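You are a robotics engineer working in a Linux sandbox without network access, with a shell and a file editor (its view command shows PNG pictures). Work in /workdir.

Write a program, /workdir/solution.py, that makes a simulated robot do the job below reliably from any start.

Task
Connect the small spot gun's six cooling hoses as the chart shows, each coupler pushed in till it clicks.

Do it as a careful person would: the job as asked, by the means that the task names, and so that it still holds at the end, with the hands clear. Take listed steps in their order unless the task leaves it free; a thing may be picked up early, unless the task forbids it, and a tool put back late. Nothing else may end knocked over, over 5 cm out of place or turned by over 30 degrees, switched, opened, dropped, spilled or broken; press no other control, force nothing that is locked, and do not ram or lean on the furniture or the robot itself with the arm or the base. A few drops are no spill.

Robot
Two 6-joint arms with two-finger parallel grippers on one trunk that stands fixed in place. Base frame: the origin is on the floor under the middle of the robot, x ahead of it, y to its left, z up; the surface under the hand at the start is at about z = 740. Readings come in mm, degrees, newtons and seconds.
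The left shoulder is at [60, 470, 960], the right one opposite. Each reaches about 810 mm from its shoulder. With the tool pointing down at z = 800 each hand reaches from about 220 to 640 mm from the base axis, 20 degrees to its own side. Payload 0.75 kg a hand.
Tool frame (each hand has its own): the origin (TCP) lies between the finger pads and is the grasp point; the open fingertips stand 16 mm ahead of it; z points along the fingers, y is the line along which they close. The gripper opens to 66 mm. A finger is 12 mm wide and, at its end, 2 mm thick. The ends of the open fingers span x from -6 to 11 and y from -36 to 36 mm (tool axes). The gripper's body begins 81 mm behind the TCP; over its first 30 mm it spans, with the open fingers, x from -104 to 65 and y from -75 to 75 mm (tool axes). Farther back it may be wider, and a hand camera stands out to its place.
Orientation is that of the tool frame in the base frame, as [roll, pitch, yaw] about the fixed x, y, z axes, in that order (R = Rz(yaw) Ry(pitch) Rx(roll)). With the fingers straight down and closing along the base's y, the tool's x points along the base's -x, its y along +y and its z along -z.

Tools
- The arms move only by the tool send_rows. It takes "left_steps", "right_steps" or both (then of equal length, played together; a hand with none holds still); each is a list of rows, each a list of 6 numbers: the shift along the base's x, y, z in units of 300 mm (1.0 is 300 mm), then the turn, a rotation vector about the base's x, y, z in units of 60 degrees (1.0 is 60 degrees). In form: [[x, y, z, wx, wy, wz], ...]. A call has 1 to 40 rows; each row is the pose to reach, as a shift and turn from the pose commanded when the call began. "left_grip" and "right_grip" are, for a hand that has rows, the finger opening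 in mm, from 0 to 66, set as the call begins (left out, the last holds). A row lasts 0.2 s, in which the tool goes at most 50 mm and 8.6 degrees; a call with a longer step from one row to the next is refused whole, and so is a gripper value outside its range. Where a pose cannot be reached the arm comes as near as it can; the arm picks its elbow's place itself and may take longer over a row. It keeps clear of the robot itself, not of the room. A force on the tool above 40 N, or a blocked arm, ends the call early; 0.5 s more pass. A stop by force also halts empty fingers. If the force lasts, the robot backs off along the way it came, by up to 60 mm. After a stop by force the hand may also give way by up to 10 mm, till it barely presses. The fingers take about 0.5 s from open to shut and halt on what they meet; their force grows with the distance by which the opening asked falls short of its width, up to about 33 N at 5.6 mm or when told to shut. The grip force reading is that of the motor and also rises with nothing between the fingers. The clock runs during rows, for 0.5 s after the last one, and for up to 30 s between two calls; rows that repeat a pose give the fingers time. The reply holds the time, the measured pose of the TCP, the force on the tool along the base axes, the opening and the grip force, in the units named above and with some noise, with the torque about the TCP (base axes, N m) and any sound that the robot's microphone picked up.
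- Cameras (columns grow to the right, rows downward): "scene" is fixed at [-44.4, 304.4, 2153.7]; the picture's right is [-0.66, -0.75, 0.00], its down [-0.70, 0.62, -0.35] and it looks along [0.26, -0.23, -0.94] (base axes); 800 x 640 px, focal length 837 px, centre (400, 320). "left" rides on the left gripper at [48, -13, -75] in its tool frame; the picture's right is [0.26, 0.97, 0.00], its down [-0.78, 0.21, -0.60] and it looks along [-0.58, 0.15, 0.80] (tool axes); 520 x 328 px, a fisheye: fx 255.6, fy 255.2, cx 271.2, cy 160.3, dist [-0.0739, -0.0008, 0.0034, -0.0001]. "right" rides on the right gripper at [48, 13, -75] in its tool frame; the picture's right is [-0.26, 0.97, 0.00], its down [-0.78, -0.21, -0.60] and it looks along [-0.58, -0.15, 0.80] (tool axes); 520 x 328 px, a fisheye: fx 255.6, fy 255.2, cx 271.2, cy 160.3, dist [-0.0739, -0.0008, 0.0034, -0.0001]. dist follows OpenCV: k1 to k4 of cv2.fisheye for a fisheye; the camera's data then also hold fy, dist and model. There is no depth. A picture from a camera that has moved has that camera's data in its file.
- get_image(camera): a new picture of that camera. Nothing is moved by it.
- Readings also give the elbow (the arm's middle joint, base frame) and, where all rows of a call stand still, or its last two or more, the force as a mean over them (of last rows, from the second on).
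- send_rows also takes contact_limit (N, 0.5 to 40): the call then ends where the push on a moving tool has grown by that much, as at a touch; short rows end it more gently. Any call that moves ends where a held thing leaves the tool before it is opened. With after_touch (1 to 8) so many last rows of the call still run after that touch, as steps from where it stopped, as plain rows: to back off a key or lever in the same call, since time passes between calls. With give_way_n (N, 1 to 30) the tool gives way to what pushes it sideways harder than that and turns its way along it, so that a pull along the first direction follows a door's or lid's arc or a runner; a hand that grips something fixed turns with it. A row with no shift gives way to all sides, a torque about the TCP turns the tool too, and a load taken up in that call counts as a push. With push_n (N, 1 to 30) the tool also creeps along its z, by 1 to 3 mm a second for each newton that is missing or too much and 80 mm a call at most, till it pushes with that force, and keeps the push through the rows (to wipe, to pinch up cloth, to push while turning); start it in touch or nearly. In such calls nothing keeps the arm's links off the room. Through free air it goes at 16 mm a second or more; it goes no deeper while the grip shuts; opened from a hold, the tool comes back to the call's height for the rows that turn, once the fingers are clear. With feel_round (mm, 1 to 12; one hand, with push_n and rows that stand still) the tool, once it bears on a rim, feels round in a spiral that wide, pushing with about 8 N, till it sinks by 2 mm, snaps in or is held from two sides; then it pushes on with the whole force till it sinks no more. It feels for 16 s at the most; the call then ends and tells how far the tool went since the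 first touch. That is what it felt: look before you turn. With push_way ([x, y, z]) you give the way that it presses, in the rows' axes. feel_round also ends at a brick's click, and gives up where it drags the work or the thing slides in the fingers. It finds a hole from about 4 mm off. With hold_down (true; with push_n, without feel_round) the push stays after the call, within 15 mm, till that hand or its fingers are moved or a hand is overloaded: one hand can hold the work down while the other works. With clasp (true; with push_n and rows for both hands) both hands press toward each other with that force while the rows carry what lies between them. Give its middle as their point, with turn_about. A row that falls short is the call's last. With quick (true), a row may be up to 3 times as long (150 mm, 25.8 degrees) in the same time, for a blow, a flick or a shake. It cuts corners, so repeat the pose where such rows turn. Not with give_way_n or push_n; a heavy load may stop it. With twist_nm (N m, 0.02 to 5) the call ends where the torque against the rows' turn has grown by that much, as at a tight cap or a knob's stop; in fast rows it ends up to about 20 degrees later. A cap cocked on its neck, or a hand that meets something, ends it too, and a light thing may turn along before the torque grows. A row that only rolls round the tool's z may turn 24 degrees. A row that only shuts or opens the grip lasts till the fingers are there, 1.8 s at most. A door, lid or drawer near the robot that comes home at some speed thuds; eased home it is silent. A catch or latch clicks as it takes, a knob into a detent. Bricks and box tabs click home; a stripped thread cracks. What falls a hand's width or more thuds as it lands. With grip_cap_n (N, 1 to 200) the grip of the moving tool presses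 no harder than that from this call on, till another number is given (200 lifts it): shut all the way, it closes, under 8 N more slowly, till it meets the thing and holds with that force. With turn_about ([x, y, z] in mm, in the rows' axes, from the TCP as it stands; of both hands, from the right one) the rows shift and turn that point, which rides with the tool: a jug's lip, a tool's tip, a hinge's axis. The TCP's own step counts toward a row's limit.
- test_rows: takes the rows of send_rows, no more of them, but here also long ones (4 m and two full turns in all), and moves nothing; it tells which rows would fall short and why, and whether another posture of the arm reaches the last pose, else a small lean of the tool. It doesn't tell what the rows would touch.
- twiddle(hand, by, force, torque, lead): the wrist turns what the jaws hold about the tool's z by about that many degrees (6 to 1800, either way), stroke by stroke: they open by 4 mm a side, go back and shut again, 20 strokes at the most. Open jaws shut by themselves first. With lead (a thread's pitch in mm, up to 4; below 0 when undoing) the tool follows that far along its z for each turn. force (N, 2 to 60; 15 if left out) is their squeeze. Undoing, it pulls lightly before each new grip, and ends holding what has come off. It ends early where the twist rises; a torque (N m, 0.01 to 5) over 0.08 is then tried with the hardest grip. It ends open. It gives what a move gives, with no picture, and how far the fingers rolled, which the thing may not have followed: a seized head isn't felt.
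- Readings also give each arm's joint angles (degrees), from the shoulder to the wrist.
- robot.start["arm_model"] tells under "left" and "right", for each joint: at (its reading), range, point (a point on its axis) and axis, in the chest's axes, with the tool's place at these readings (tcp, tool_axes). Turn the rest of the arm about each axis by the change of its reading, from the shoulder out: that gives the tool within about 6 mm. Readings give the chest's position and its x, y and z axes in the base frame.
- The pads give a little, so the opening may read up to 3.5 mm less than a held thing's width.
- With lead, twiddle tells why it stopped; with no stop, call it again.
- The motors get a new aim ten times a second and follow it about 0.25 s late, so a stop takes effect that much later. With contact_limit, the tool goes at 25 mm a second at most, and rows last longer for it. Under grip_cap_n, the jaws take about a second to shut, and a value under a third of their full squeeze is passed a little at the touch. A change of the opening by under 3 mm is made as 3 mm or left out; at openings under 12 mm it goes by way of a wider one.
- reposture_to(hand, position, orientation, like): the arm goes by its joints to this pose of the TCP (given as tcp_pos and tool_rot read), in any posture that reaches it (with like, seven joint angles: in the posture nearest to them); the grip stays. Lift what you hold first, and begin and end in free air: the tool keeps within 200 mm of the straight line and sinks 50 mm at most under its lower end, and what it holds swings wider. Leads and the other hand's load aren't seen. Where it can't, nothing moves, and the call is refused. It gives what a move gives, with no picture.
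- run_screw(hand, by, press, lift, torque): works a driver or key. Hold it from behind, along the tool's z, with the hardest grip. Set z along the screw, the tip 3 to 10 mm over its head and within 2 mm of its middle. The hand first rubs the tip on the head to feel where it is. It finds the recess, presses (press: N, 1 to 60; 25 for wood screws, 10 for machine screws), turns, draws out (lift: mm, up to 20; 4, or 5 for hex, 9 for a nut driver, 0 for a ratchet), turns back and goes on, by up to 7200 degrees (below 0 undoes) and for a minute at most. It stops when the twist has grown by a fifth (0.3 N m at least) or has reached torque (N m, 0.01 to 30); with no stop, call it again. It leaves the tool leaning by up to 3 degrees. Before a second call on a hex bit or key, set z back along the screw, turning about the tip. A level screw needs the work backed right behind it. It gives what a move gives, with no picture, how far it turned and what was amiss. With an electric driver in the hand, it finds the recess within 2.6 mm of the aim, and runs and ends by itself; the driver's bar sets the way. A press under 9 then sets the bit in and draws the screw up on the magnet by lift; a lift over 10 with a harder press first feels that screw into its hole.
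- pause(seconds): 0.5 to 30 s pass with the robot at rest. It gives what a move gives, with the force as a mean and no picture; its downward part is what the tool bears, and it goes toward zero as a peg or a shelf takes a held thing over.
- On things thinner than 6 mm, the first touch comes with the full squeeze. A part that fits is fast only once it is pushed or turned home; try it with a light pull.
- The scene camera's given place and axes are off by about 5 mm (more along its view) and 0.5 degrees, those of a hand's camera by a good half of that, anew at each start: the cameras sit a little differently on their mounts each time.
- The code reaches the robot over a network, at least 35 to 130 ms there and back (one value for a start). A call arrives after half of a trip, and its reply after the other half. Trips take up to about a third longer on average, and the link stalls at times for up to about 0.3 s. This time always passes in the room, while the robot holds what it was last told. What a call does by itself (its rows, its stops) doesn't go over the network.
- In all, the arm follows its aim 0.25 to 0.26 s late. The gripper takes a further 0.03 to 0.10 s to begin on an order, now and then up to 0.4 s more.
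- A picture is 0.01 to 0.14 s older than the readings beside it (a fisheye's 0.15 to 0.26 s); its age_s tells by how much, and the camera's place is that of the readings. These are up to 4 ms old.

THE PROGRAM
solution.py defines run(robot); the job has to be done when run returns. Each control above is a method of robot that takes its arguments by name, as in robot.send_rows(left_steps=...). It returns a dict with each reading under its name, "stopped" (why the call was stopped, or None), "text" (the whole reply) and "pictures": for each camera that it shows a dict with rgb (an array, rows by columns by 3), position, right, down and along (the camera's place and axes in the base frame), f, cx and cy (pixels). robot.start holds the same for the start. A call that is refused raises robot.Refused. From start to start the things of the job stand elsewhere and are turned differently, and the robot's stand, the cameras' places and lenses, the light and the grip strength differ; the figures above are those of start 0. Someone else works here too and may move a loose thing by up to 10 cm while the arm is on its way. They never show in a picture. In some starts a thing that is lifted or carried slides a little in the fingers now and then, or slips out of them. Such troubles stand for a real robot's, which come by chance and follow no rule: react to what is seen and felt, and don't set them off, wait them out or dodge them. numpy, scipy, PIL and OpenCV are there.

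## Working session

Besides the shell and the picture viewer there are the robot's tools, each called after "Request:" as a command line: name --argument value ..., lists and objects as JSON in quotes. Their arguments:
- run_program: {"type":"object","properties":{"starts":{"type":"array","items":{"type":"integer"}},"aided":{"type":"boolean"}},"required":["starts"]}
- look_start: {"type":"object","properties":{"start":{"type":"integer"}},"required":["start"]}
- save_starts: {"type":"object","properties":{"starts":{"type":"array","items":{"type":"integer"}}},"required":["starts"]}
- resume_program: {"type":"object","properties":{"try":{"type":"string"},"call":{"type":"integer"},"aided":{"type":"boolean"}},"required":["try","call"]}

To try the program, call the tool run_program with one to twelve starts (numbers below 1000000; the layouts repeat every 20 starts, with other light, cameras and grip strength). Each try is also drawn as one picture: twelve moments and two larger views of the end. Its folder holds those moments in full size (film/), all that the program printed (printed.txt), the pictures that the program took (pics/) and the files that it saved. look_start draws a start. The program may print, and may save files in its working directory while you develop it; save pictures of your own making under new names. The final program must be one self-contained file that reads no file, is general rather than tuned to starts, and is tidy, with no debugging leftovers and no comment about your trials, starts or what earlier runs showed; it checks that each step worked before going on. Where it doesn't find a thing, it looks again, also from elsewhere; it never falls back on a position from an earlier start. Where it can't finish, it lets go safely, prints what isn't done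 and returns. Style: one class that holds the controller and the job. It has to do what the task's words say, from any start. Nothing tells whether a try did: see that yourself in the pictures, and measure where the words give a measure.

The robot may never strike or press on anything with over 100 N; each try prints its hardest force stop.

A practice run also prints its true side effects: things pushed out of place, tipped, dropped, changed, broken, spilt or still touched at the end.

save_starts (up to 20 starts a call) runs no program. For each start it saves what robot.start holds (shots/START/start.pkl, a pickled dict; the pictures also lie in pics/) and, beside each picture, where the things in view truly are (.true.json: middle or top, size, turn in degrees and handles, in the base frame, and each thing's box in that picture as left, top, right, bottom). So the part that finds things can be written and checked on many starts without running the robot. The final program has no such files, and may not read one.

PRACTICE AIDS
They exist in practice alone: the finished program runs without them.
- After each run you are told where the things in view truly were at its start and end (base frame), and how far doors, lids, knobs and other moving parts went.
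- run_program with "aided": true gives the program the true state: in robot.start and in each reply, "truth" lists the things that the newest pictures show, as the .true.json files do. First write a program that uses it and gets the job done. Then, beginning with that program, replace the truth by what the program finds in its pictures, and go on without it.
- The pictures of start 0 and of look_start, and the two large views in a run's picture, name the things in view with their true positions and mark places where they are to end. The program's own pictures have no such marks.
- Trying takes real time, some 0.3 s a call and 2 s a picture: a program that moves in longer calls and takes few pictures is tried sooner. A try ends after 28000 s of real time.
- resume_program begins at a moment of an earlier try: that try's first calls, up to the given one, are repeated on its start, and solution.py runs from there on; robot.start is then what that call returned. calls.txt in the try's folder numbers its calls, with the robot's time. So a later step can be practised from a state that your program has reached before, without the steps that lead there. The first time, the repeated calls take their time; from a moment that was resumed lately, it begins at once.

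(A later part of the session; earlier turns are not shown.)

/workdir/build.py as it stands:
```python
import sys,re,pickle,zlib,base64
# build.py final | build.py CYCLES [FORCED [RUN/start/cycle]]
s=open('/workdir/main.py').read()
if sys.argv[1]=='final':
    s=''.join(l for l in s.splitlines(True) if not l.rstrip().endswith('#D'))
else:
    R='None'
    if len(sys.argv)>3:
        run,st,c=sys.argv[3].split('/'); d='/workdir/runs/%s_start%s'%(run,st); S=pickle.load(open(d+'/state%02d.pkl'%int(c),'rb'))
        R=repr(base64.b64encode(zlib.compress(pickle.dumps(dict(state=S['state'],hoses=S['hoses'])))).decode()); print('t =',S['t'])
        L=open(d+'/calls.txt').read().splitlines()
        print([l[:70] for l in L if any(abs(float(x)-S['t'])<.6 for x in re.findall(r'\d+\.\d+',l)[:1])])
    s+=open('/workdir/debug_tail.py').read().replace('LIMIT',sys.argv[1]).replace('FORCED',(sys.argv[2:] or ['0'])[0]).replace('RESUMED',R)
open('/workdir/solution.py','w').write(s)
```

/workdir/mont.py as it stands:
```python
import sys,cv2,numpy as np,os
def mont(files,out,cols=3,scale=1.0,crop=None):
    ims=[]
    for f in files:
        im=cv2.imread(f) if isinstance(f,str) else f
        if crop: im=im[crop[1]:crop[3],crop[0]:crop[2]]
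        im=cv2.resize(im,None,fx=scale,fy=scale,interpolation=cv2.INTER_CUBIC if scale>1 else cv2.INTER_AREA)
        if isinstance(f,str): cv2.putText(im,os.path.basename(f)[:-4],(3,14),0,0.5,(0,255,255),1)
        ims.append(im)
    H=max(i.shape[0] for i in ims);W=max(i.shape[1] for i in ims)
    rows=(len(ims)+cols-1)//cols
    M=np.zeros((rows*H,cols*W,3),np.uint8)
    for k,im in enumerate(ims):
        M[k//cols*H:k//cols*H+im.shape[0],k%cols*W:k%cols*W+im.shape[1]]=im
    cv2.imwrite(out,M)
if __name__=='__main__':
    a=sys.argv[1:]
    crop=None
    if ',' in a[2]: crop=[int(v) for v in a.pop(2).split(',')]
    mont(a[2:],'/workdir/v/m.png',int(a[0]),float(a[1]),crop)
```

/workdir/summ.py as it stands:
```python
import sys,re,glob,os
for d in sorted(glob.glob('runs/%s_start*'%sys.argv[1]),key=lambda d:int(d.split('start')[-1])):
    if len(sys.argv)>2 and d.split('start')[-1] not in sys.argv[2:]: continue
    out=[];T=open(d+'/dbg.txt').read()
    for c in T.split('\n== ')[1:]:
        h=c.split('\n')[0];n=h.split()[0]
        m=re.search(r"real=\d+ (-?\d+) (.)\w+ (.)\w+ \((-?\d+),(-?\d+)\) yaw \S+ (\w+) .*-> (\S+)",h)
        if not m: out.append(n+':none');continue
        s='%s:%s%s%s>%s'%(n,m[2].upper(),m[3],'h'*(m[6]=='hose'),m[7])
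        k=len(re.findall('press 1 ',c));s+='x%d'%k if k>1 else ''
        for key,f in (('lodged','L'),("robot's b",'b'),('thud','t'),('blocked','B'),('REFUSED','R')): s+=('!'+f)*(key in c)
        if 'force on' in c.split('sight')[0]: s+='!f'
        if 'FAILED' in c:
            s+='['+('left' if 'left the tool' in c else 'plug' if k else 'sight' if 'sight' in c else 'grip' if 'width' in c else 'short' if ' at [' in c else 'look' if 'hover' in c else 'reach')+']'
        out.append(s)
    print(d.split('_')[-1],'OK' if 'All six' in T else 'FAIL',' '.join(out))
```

```bash
cd /workdir && sed -n 1290,1630p main.py
```

```text
        Hoses on top and near the gun go first, and no end should be lifted from under another hose. No loop should
        be made over a loose hose: that one is cleared away. A hose that lies at an edge is fetched back at once; if
        it hangs over, it is plugged, as it might fall if it were laid down.
        """
        loose = [other for other in others if not other.ends[1].socket]
        burden = 45 * sum(covers(self.scene, other, hose) for other in loose)
        from_gun = -apply(inv(self.gun), hose.shape)[:, 0]
        delay = np.interp(from_gun, (0, 45, 130, 300), (0, 100, 170, 205)).mean() + burden
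        hanging = self.hangs(hose) or self.hangs(reverse(hose))
        for way in (hose, reverse(hose)):
            pinned = 100 * sum(covers(self.scene, other, way._replace(shape=way.shape[-6:])) for other in loose)
            for pair in CHART[hose.colour]:
                if not set(pair) & set(self.plugged):
                    name = pair[int(way.shape[-1, 1] < way.shape[0, 1])]
                    harm = sum(min(15 * self.burial(other.shape, [pair], 30).max(), 400) for other in loose)
                    fixed = self.sequel(way, name, crowd) + (0 if hanging else delay + harm + pinned)
                    yield fixed, self.plug_plans(way, name, crowd)
                    if not hanging:
                        yield fixed + 45 + 8 * self.shifts, self.shift_plans(way, name, crowd)
            if (self.overhang(way.shape[-1:], 14) or self.overhang(way.shape[LINKS // 2:], 7)) and not hanging:
                name = CHART[hose.colour][1][int(way.shape[-1, 1] < way.shape[0, 1])]
                yield -160 + 40 * (self.shifts + len(self.failures)), self.shift_plans(way, name, crowd)
            if self.burial(way.shape[-8:], self.missing(), 48).any() and not hanging:
                yield 260 + burden + pinned + 15 * self.shifts, self.clearing_plans(way, others, crowd)

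    def choices(self, hose):
        """What can be done with a hose, as pairs of a fixed cost and plans that are only made when they are asked for.

        A mistake is undone first. Next comes a hose that is half done; it is taken out again if it makes no headway.
        """
        others = self.others(hose)
        crowd, (seat, last) = crowd_of(others), (end.socket for end in hose.ends)
        undoing = self.hoist_plans if not last and self.overhang(hose.shape, 12) > 0 else self.unplug_plans
        faulty = [way for way in (hose, reverse(hose))
                  if way.ends[0].socket and (astray(way, self.plugged) or way.ends[0].socket not in self.clicked)]
        if faulty:
            yield from ((-300, undoing(way, crowd)) for way in faulty)
        elif not seat:
            yield from self.loose_choices(hose, others, crowd)
        elif not last and self.hangs(hose):
            yield -100, undoing(hose, crowd)
        elif not last:
            yield -100, self.plug_plans(hose, PARTNER[seat], crowd)
            yield -80 + 8 * self.shifts, self.shift_plans(hose, PARTNER[seat], crowd)
            yield 30 - 12 * (self.shifts + len(self.failures)), undoing(hose, crowd)
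        elif hose.doubt > 28 and any(COLOUR[pair[0]] == hose.colour for pair in self.missing()):
            yield 1500 - hose.doubt, self.unplug_plans(hose, crowd)

    def best_plan(self):
        """The cheapest feasible plan for any hose, or None."""
        best = None
        for fixed, plans in sorted((choice for hose in self.hoses for choice in self.choices(hose)), key=itemgetter(0)):
            if best is None or fixed < best.cost:
                plan = next(filter(self.feasible, plans), None)
                DEBUG_OPTION(self, fixed, plans, plan)  #D
                if plan and (best is None or fixed + plan.cost < best.cost):
                    best = plan._replace(cost=fixed + plan.cost)
        return best

    def missing(self):
        """The chart's pairs of sockets that no hose is seen to join with both couplers clicked in."""
        joined = [seats(hose) & self.clicked for hose in self.hoses]
        return [pair for pair in PAIRS if set(pair) not in joined]

    # Handling

    def take(self, hand, tool, on_hose):
        """Comes down on a thing, narrowing the fingers so that they slip in beside it; tells how far it fell short."""
        for height, opening in ((7, None), (2, 14 if on_hose else 21), (0, None), (0, None)):
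            free = self.go(hand, tool @ pose(-height * EZ), opening=opening, stride=10)
            miss = apply(inv(tool), self.tool(hand)[:3, 3])
            print('   at', miss, self.reading[hand + '_ft_force'])  #D
            if not free or not height and miss[2] > -1.2 or self.reading[hand + '_ft_force'][2] > 18:
                break
        return -miss[2]

    def make_room(self, hand, tool, aside):
        """Pushes a coupler each way with the open fingers and comes down again; tells how far they still fall short."""
        for shift in (10, -10, 0):
            lifted = self.tool(hand) @ pose(-2 * EZ)
            self.go(hand, lifted, raised(pose(1.2 * shift * aside) @ tool, lifted[2, 3]), stride=6)
            short = self.take(hand, pose(shift * aside) @ tool, False)
            print('   room', shift, aside, round(short, 1))  #D
            if short < 4:
                break
        return short

    def spot(self, grasp):
        """Goes over the thing till it lies between the fingers; returns its pose as the hand sees it, or None."""
        hand, centre, axes = grasp.hand, grasp.thing[:3, 3], grasp.thing[:3, :3]
        self.skew[hand], offset = pose(rotation=turn(rotvec(self.gun_skew[hand]) * EZ)), self.offset[hand]
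        for height in (TRAVEL_Z, 0):
            hover = hovering(pose(offset) @ grasp.thing @ grasp.held)
            if not self.go(hand, raised(hover, height), hover, opening=LOOK_OPENING):
                return None
            pic = self.picture(hand)
            offset, match = register(self.scene, pic, centre, self.offset[hand])
            print('  aside', apply(inv(self.tool(hand)), centre + offset)[1].round(1), round(match, 2))  #D
            if abs(apply(inv(self.tool(hand)), centre + offset)[1]) < 9:
                break
        doubt = [.1, 3, 3, .01, 1, 8] if grasp.on_hose else [4, 3, 5, .01, 3, 5]
        thing, share = seek_thing(pic, pose(centre + offset, axes), grasp.colour, grasp.on_hose, doubt)
        clear = np.min(self.clearances(np.array([pose(centre, thing[:3, :3]) @ grasp.held]))) > -5
        print('  hover: reg', offset, round(match, 2), 'fit', thing[:3, 3] - centre, rotvec(inv(grasp.thing) @ thing), 'clear' if clear else 'TIGHT', round(share, 2))  #D
        return thing if share > .35 and match + .3 * share > .57 and clear else None

    def pick(self, grasp, firmly):
        """Takes hold of a lying thing and lifts it; tells whether it is held."""
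        hand, on_hose, thing = grasp.hand, grasp.on_hose, self.spot(grasp)
        if thing is None:
            return False
        self.go(hand, thing @ grasp.held @ pose(-20 * EZ), opening=GRASP_OPENING, stride=15)
        doubt = [.1, 2, 3, .01, 1, 4] if on_hose else [2, 2, 3, .01, 2, 3]
        pic = self.picture(hand)
        thing, share = (seek_thing if on_hose else fit_thing)(pic, thing, grasp.colour, on_hose, doubt)
        print('  near: fit', (thing - grasp.thing)[:3, 3], rotvec(inv(grasp.thing) @ thing), round(share, 2))  #D
        if share < .35:
            return False
        surprise = (thing - grasp.thing)[:3, 3] - self.offset[hand]
        self.offset[hand] = self.offset[hand] + surprise / 2 * (surprise[2] < 10)
        deeper = np.clip(surprise[2] - 8, 0, 5) * on_hose
        short = self.take(hand, thing @ grasp.held @ pose(deeper * EZ), on_hose)
        if 4 < short < 13 and not on_hose and not self.overhang(grasp.thing[None, :3, 3], 30):
            short = self.make_room(hand, thing @ grasp.held, roomier_side(pic, thing))
        if short > 4 and firmly:
            return False
        self.grip(hand, 0, grip_cap_n=15 if on_hose else 200)
        print('  width', self.reading[hand + '_width'], self.reading[hand + '_finger_force'])  #D
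        if self.holds(grasp):
            shift = pose((self.tool(hand) - grasp.thing @ grasp.held)[:3, 3])
            self.go(hand, *shift @ grasp.way_out @ grasp.held, stride=15)
        return self.holds(grasp)

    def holds(self, grasp):
        """Whether the fingers stand as far apart as that thing is thick."""
        low, high = (3.5, 8.5) if grasp.on_hose else (12.5, 18.5)
        return low < self.reading[grasp.hand + '_width'] < high

    def lay_down(self, grasp, goal):
        """Lowers the held thing at the goal. If it can't get there, it goes down a little nearer the gun than it is."""
        hand, goal = grasp.hand, pose(self.offset[grasp.hand] + 6 * EZ) @ goal
        for height, stride, tries in ((grasp.way_out[-1, 2, 3], 20, 1), (goal[2, 3] + 12, 15, 4), (0, 8, 1)):
            for _ in range(tries):
                if self.go(hand, raised(goal, height) @ grasp.held, stride=stride):
                    break
                goal[:2, 3] = (self.tool(hand) @ inv(grasp.held))[:2, 3] + (15, 0)

    def sight(self, grasp, name, held, doubt):
        """The tool's pose in the held coupler's frame, or None if coupler or socket aren't seen as they should be."""
        hand = grasp.hand
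        pic, tool = self.picture(hand), self.tool(hand)
        play = np.array([3, 1, 3, .01, 5, 2]) * min(doubt / 3, 1)
        coupler, share = fit_thing(pic, tool @ inv(held), grasp.colour, False, play)
        errors, scales = [doubt] * 3 + [doubt / 4] * 3, (.6, 1, 1.4) if doubt > 3 else (1,)
        socket, count = fit_socket(pic, self.socket(hand, name), name, self.plugged, coupler, errors, scales)
        slip = grasp.held @ inv(tool) @ coupler
        print('  sight: slip', slip[:3, 3], rotvec(slip), round(share, 2), 'socket', (socket - socket_pose(self.gun, name))[:3, 3], rotvec(socket), round(count), 'tip', apply(inv(socket) @ coupler, TIP * EX))  #D
        firm = self.holds(grasp) and abs(slip[0, 3]) < 6 and abs(slip[2, 3]) < 5 and norm(rotvec(slip)) < 14
        if not firm or share < .35 or count < 25:
            return None
        self.true_up(hand, name, socket)
        return inv(coupler) @ tool

    def socket(self, hand, name):
        """A socket's pose as this hand finds it."""
        return pose(self.gun_offset[hand]) @ socket_pose(self.gun, name)

    def aim(self, hand, name, held, tip):
        """The tool's pose that lines the coupler up with the socket, its tip at that place of the socket's frame."""
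        socket, axes = self.socket(hand, name), (self.tool(hand) @ inv(held))[:3, :3]
        lined_up = turn(np.degrees(np.cross(axes[:, 0], socket[:3, 0]))) @ axes
        return pose(apply(socket, tip - TIP * EX), lined_up) @ held

    def tip(self, hand, name, held):
        """Where the held coupler's tip is in the socket's frame."""
        return apply(inv(self.socket(hand, name)) @ self.tool(hand) @ inv(held), TIP * EX)

    def push_in(self, hand, name, held, aside=(0, 0, 0)):
        """Feeds the coupler into the bore in small steps, then pushes till it clicks; tells how deep its tip is."""
        tip = partial(self.tip, hand, name, held)

        def ahead(step):
            return self.aim(hand, name, held, (tip()[0] + step) * EX + aside)

        for _ in range(12):
            if tip()[0] < 0:
                self.go(hand, ahead(3), gain=.85)
                print('   tip', tip(), self.reading[hand + '_ft_force'])  #D
        sag = self.sag(hand)
        for force, least_depth in PUSHES:
            if self.snapped or not least_depth < tip()[0] < 24:
                break
            if not self.press(hand, ahead(2.5), held, sag, force):
                sag = np.zeros(6)
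            print('   press', force, tip(), self.reading[hand + '_ft_force'], 'STOP' * bool(self.reading['stopped']), 'SNAP' * self.snapped)  #D
        self.press(hand, self.tool(hand), held, sag, 0)
        return tip()[0]

    def take_seated(self, grasp, name, roll):
        """Takes hold of a coupler that sits in a socket; tells whether one is seen there."""
        hand = grasp.hand
        guess = self.socket(hand, name) @ pose((SEATED - 2) * EX) @ rolled(roll)
        self.go(hand, guess @ grasp.held @ pose(-30 * EZ), stride=12)
        coupler, share = fit_thing(self.picture(hand), guess, grasp.colour, False, [4, 3, 3, .01, 3, 3])
        print('  lodged', (inv(guess) @ coupler)[:3, 3], round(share, 2))  #D
        if share > .35:
            self.take(hand, coupler @ grasp.held, False)
            self.grip(hand, 0, grip_cap_n=200)
            print('  width', self.reading[hand + '_width'], self.reading[hand + '_finger_force'])  #D
        return share > .35

    def push_home(self, grasp, name, roll):
        """Takes fresh holds of a coupler that sticks in its socket and pushes again; tells if it is still there."""
        grasp = grasp._replace(held=holding(20))
        for _ in range(3):
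            self.let_go(grasp.hand)
            if not self.take_seated(grasp, name, roll):
                return False
            held = self.sight(grasp, name, grasp.held, 3)
            if held is not None:
                self.push_in(grasp.hand, name, held)
            if self.snapped:
                break
        return True

    def unplug(self, grasp):
        """Pulls a coupler out of its socket and lifts it; tells whether it is held."""
        hand, name, roll = grasp.hand, grasp.seat, rotvec(inv(self.gun) @ grasp.thing)[0]
        self.skew[hand] = self.gun_skew[hand]
        hover = hovering(pose(self.gun_offset[hand]) @ grasp.thing @ grasp.held)
        if not self.go(hand, raised(hover, TRAVEL_Z), hover, opening=GRASP_OPENING):
            return False
        pic, guess = self.picture(hand), self.socket(hand, name)
        socket, count = fit_socket(pic, guess, name, self.plugged, None, [6, 6, 6, 1.5, 1.5, 1.5], (.6, 1, 1.4))
        print('  seat', (socket - guess)[:3, 3], rotvec(socket), round(count))  #D
        if count < 25:
            return False
        self.true_up(hand, name, socket)
        if not (self.take_seated(grasp, name, roll) and self.holds(grasp)):
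            return False
        held, tip = grasp.held, partial(self.tip, hand, name, grasp.held)
        sag, start = self.sag(hand), tip()[0]
        for force in PULLS:
            if not self.press(hand, self.aim(hand, name, held, (tip()[0] - 2.5) * EX), held, sag, -force):
                sag = np.zeros(6)
            print('   pull', force, tip(), self.reading[hand + '_ft_force'], self.reading[hand + '_width'], 'STOP' * bool(self.reading['stopped']))  #D
            if tip()[0] < start - 12:
                break
        self.press(hand, self.tool(hand), held, sag, 0)
        if not self.holds(grasp) or tip()[0] > start - 10:
            return False
        self.clicked.discard(name)
        self.go(hand, self.aim(hand, name, held, -14 * EX), *pose(self.gun_offset[hand]) @ grasp.way_out @ grasp.held,
                stride=15)
        return self.holds(grasp)

    def plug(self, grasp, name, roll):
        """Carries the held coupler to its socket and pushes it in; tells whether it sits there."""
        hand, self.snapped = grasp.hand, False
        self.skew[hand] = self.gun_skew[hand]
        self.go(hand, *pose(self.gun_offset[hand]) @ self.approach(name, roll)[:2] @ grasp.held, stride=20)
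        held = self.sight(grasp, name, grasp.held, 6) if self.holds(grasp) else None
        for aside in ([0, 0, 0], [0, 0, 0], [0, 0, 0], [0, 0, 1.2], [0, 1.2, 0], [0, -1.2, 0], [0, 0, -1.2]):
            if held is None:
                break
            for gap in (19, 14):
                self.go(hand, self.aim(hand, name, held, -gap * EX), stride=12)
            held = self.sight(grasp, name, held, 2)
            if held is not None:
                depth = self.push_in(hand, name, held, aside)
                if self.snapped or depth > 8:
                    return self.snapped or self.push_home(grasp, name, roll)
                for gap in (8, 24):
                    self.go(hand, self.aim(hand, name, held, -gap * EX), stride=6)
                held = self.sight(grasp, name, held, 4)
        return False

    def carry_out(self, plan):
        """Tells whether the plan worked."""
        grasp, name = plan.grasp, plan.socket
        if not (self.unplug(grasp) if grasp.seat else self.pick(grasp, firmly=bool(name))):
            return False
        if not name:
            self.lay_down(grasp, plan.goal)
            self.shifts, self.failures = (0, []) if grasp.seat else (self.shifts + 1, self.failures)
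            return True
        if self.plug(grasp, name, plan.goal):
            self.plugged.append(name)
            self.clicked |= {name} if self.snapped else set()
            self.shifts, self.failures = 0, []
            return True
        if self.holds(grasp):
            self.go(grasp.hand, self.approach(name, plan.goal)[0] @ grasp.held, grasp.way_out[-1] @ grasp.held)
            self.lay_down(grasp, pose(-12 * EZ) @ grasp.way_out[1])
        return False

    def attempt(self, plan):
        """Makes a move and withdraws the hand. What it saw of the gun on the way is only trusted if the move worked."""
        hand = plan.grasp.hand
        trusted = self.gun_offset[hand], self.gun_skew[hand]
        if not self.carry_out(plan):
            self.failures.append((hand, plan.grasp.thing[:3, 3]))
            self.gun_offset[hand], self.gun_skew[hand] = trusted
            print('  FAILED')  #D
        self.let_go(hand)
        self.park(hand)

    def run(self):
        """Looks, plans and makes one move at a time, till all hoses are seen to be in or nothing more can be done."""
        for hand in HANDS:
            self.park(hand)
        if not self.locate_gun():
            print('Nothing is connected: the gun was not found.')
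            return
        for hand in HANDS:
            ready = self.calibrate(hand)
            self.park(hand)
            if not ready:
                print(f'Nothing is connected: the {hand} hand did not see the sockets.')
                return
        self.survey()
        lookouts, idle = itertools.cycle(HANDS), 0
        for _ in range(100):
            if not self.missing() or idle > 5:
                break
            plan = self.best_plan()
            DEBUG_PLAN(self, plan)  #D
            if plan:
                self.attempt(plan)
            self.survey()
            idle = 0 if plan else idle + 1
            if idle % 3:
                self.look_again(next(lookouts))
        left = ', '.join('-'.join(sorted(pair)) for pair in self.missing())
        print('Not connected: ' + left if left else 'All six hoses are connected.')


def run(robot):
    HoseFitter(robot).run()
```

```bash
cd /workdir && python3 build.py 70 && python3 -c "import solution" && cp main.py main_050.py
```

```text
(no output)
```

Request:
run_program --starts '[230]'

```text
start 230: the program ran to its end; ended at 1344 s after 805 calls; force stops 25, the hardest at 47 N; side effects: none; picture: runs/050_start230/film.png
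truly, at the start (base frame, mm): blue cooling hose middle [250.0, -7.0, 745.0]; blue hose coupler middle [246.0, 243.0, 748.0], turned 1.0 degrees; blue hose coupler middle [254.0, -257.0, 748.0], turned 1.0 degrees; blue cooling hose middle [281.0, 139.0, 745.0]; blue hose coupler middle [305.0, 388.0, 748.0], turned -8.0 degrees; blue hose coupler middle [266.0, -110.0, 748.0], turned -6.0 degrees; blue cooling hose middle [403.0, -49.0, 751.0]; blue hose coupler middle [478.0, 186.0, 749.0], turned 160.0 degrees; blue hose coupler middle [393.0, -294.0, 748.0], turned 8.0 degrees; red cooling hose middle [370.0, 208.0, 745.0]; red hose coupler middle [366.0, 458.0, 748.0], turned -1.0 degrees; red hose coupler middle [405.0, -38.0, 748.0], turned 18.0 degrees; red cooling hose middle [477.0, -25.0, 745.0]; red hose coupler middle [453.0, 224.0, 748.0], turned 17.0 degrees; red hose coupler middle [500.0, -274.0, 748.0], turned 10.0 degrees; red cooling hose middle [435.0, 210.0, 745.0]
truly, at the end (base frame, mm): blue cooling hose middle [373.0, -46.0, 779.0]; blue hose coupler middle [472.0, 118.0, 802.0], turned -83.0 degrees; blue hose coupler middle [472.0, -185.0, 802.0], turned -90.0 degrees; blue cooling hose middle [348.0, 273.0, 773.0]; blue hose coupler middle [472.0, 356.0, 802.0], turned -88.0 degrees; blue hose coupler middle [472.0, 190.0, 802.0], turned -89.0 degrees; blue cooling hose middle [363.0, 10.0, 783.0]; blue hose coupler middle [472.0, 153.0, 802.0], turned -88.0 degrees; blue hose coupler middle [472.0, -56.0, 802.0], turned -91.0 degrees; red cooling hose middle [356.0, -86.0, 783.0]; red hose coupler middle [472.0, 10.0, 802.0], turned -90.0 degrees; red hose coupler middle [472.0, -221.0, 802.0], turned -93.0 degrees; red cooling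 hose middle [355.0, -29.0, 781.0]; red hose coupler middle [472.0, 46.0, 802.0], turned 82.0 degrees; red hose coupler middle [472.0, -91.0, 802.0], turned -93.0 degrees; red cooling hose middle [361.0, 176.0, 772.0]
All six hoses are connected.
```

```bash
cd /workdir && python3 summ.py 050 | head -60 && ls runs/050_start230 | head -50
```

```text
start230 OK 1:Lb>~!f[left] 2:Lb>~ 3:Rb>~ 4:Lr>~ 5:Lr>~ 6:Lr>~ 7:Lr>5 8:Lrh>~ 9:Rr>D 10:Lb>3 11:Rb>E 12:Lr>B 13:Lr>4 14:Rr>F[short] 15:Rb>C 16:Lb>~ 17:Lb>~ 18:Lrh>~ 19:Lb>2x7 20:Lrh>~ 21:Lrh>~!f 22:Rrh>~ 23:Rr>F 24:Lr>6[short] 25:Lr>6x2!L 26:Lb>A 27:Lb>1
calls.txt
dbg.txt
f00_001.jpg
f00_002.jpg
f00_003.jpg
f00_004.jpg
f01_005.jpg
f01_006.jpg
f02_007.jpg
f02_008.jpg
f03_009.jpg
f03_010.jpg
f04_011.jpg
f04_012.jpg
f05_013.jpg
f05_014.jpg
f06_015.jpg
f06_016.jpg
f07_017.jpg
f07_018.jpg
f07_019.jpg
f07_020.jpg
f08_021.jpg
f08_022.jpg
f09_023.jpg
f09_024.jpg
f09_025.jpg
f09_026.jpg
f10_027.jpg
f10_028.jpg
f10_029.jpg
f10_030.jpg
f11_031.jpg
f11_032.jpg
f11_033.jpg
f11_034.jpg
f12_035.jpg
f12_036.jpg
f12_037.jpg
f12_038.jpg
f13_039.jpg
f13_040.jpg
f13_041.jpg
f13_042.jpg
f14_043.jpg
f14_044.jpg
f15_045.jpg
f15_046.jpg
f15_047.jpg
f15_048.jpg
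```

```bash
cd /workdir && python3 mont.py 4 0.5 $(ls runs/050_start230/top*.jpg | head -16) && echo ok
```

```text
ok
```

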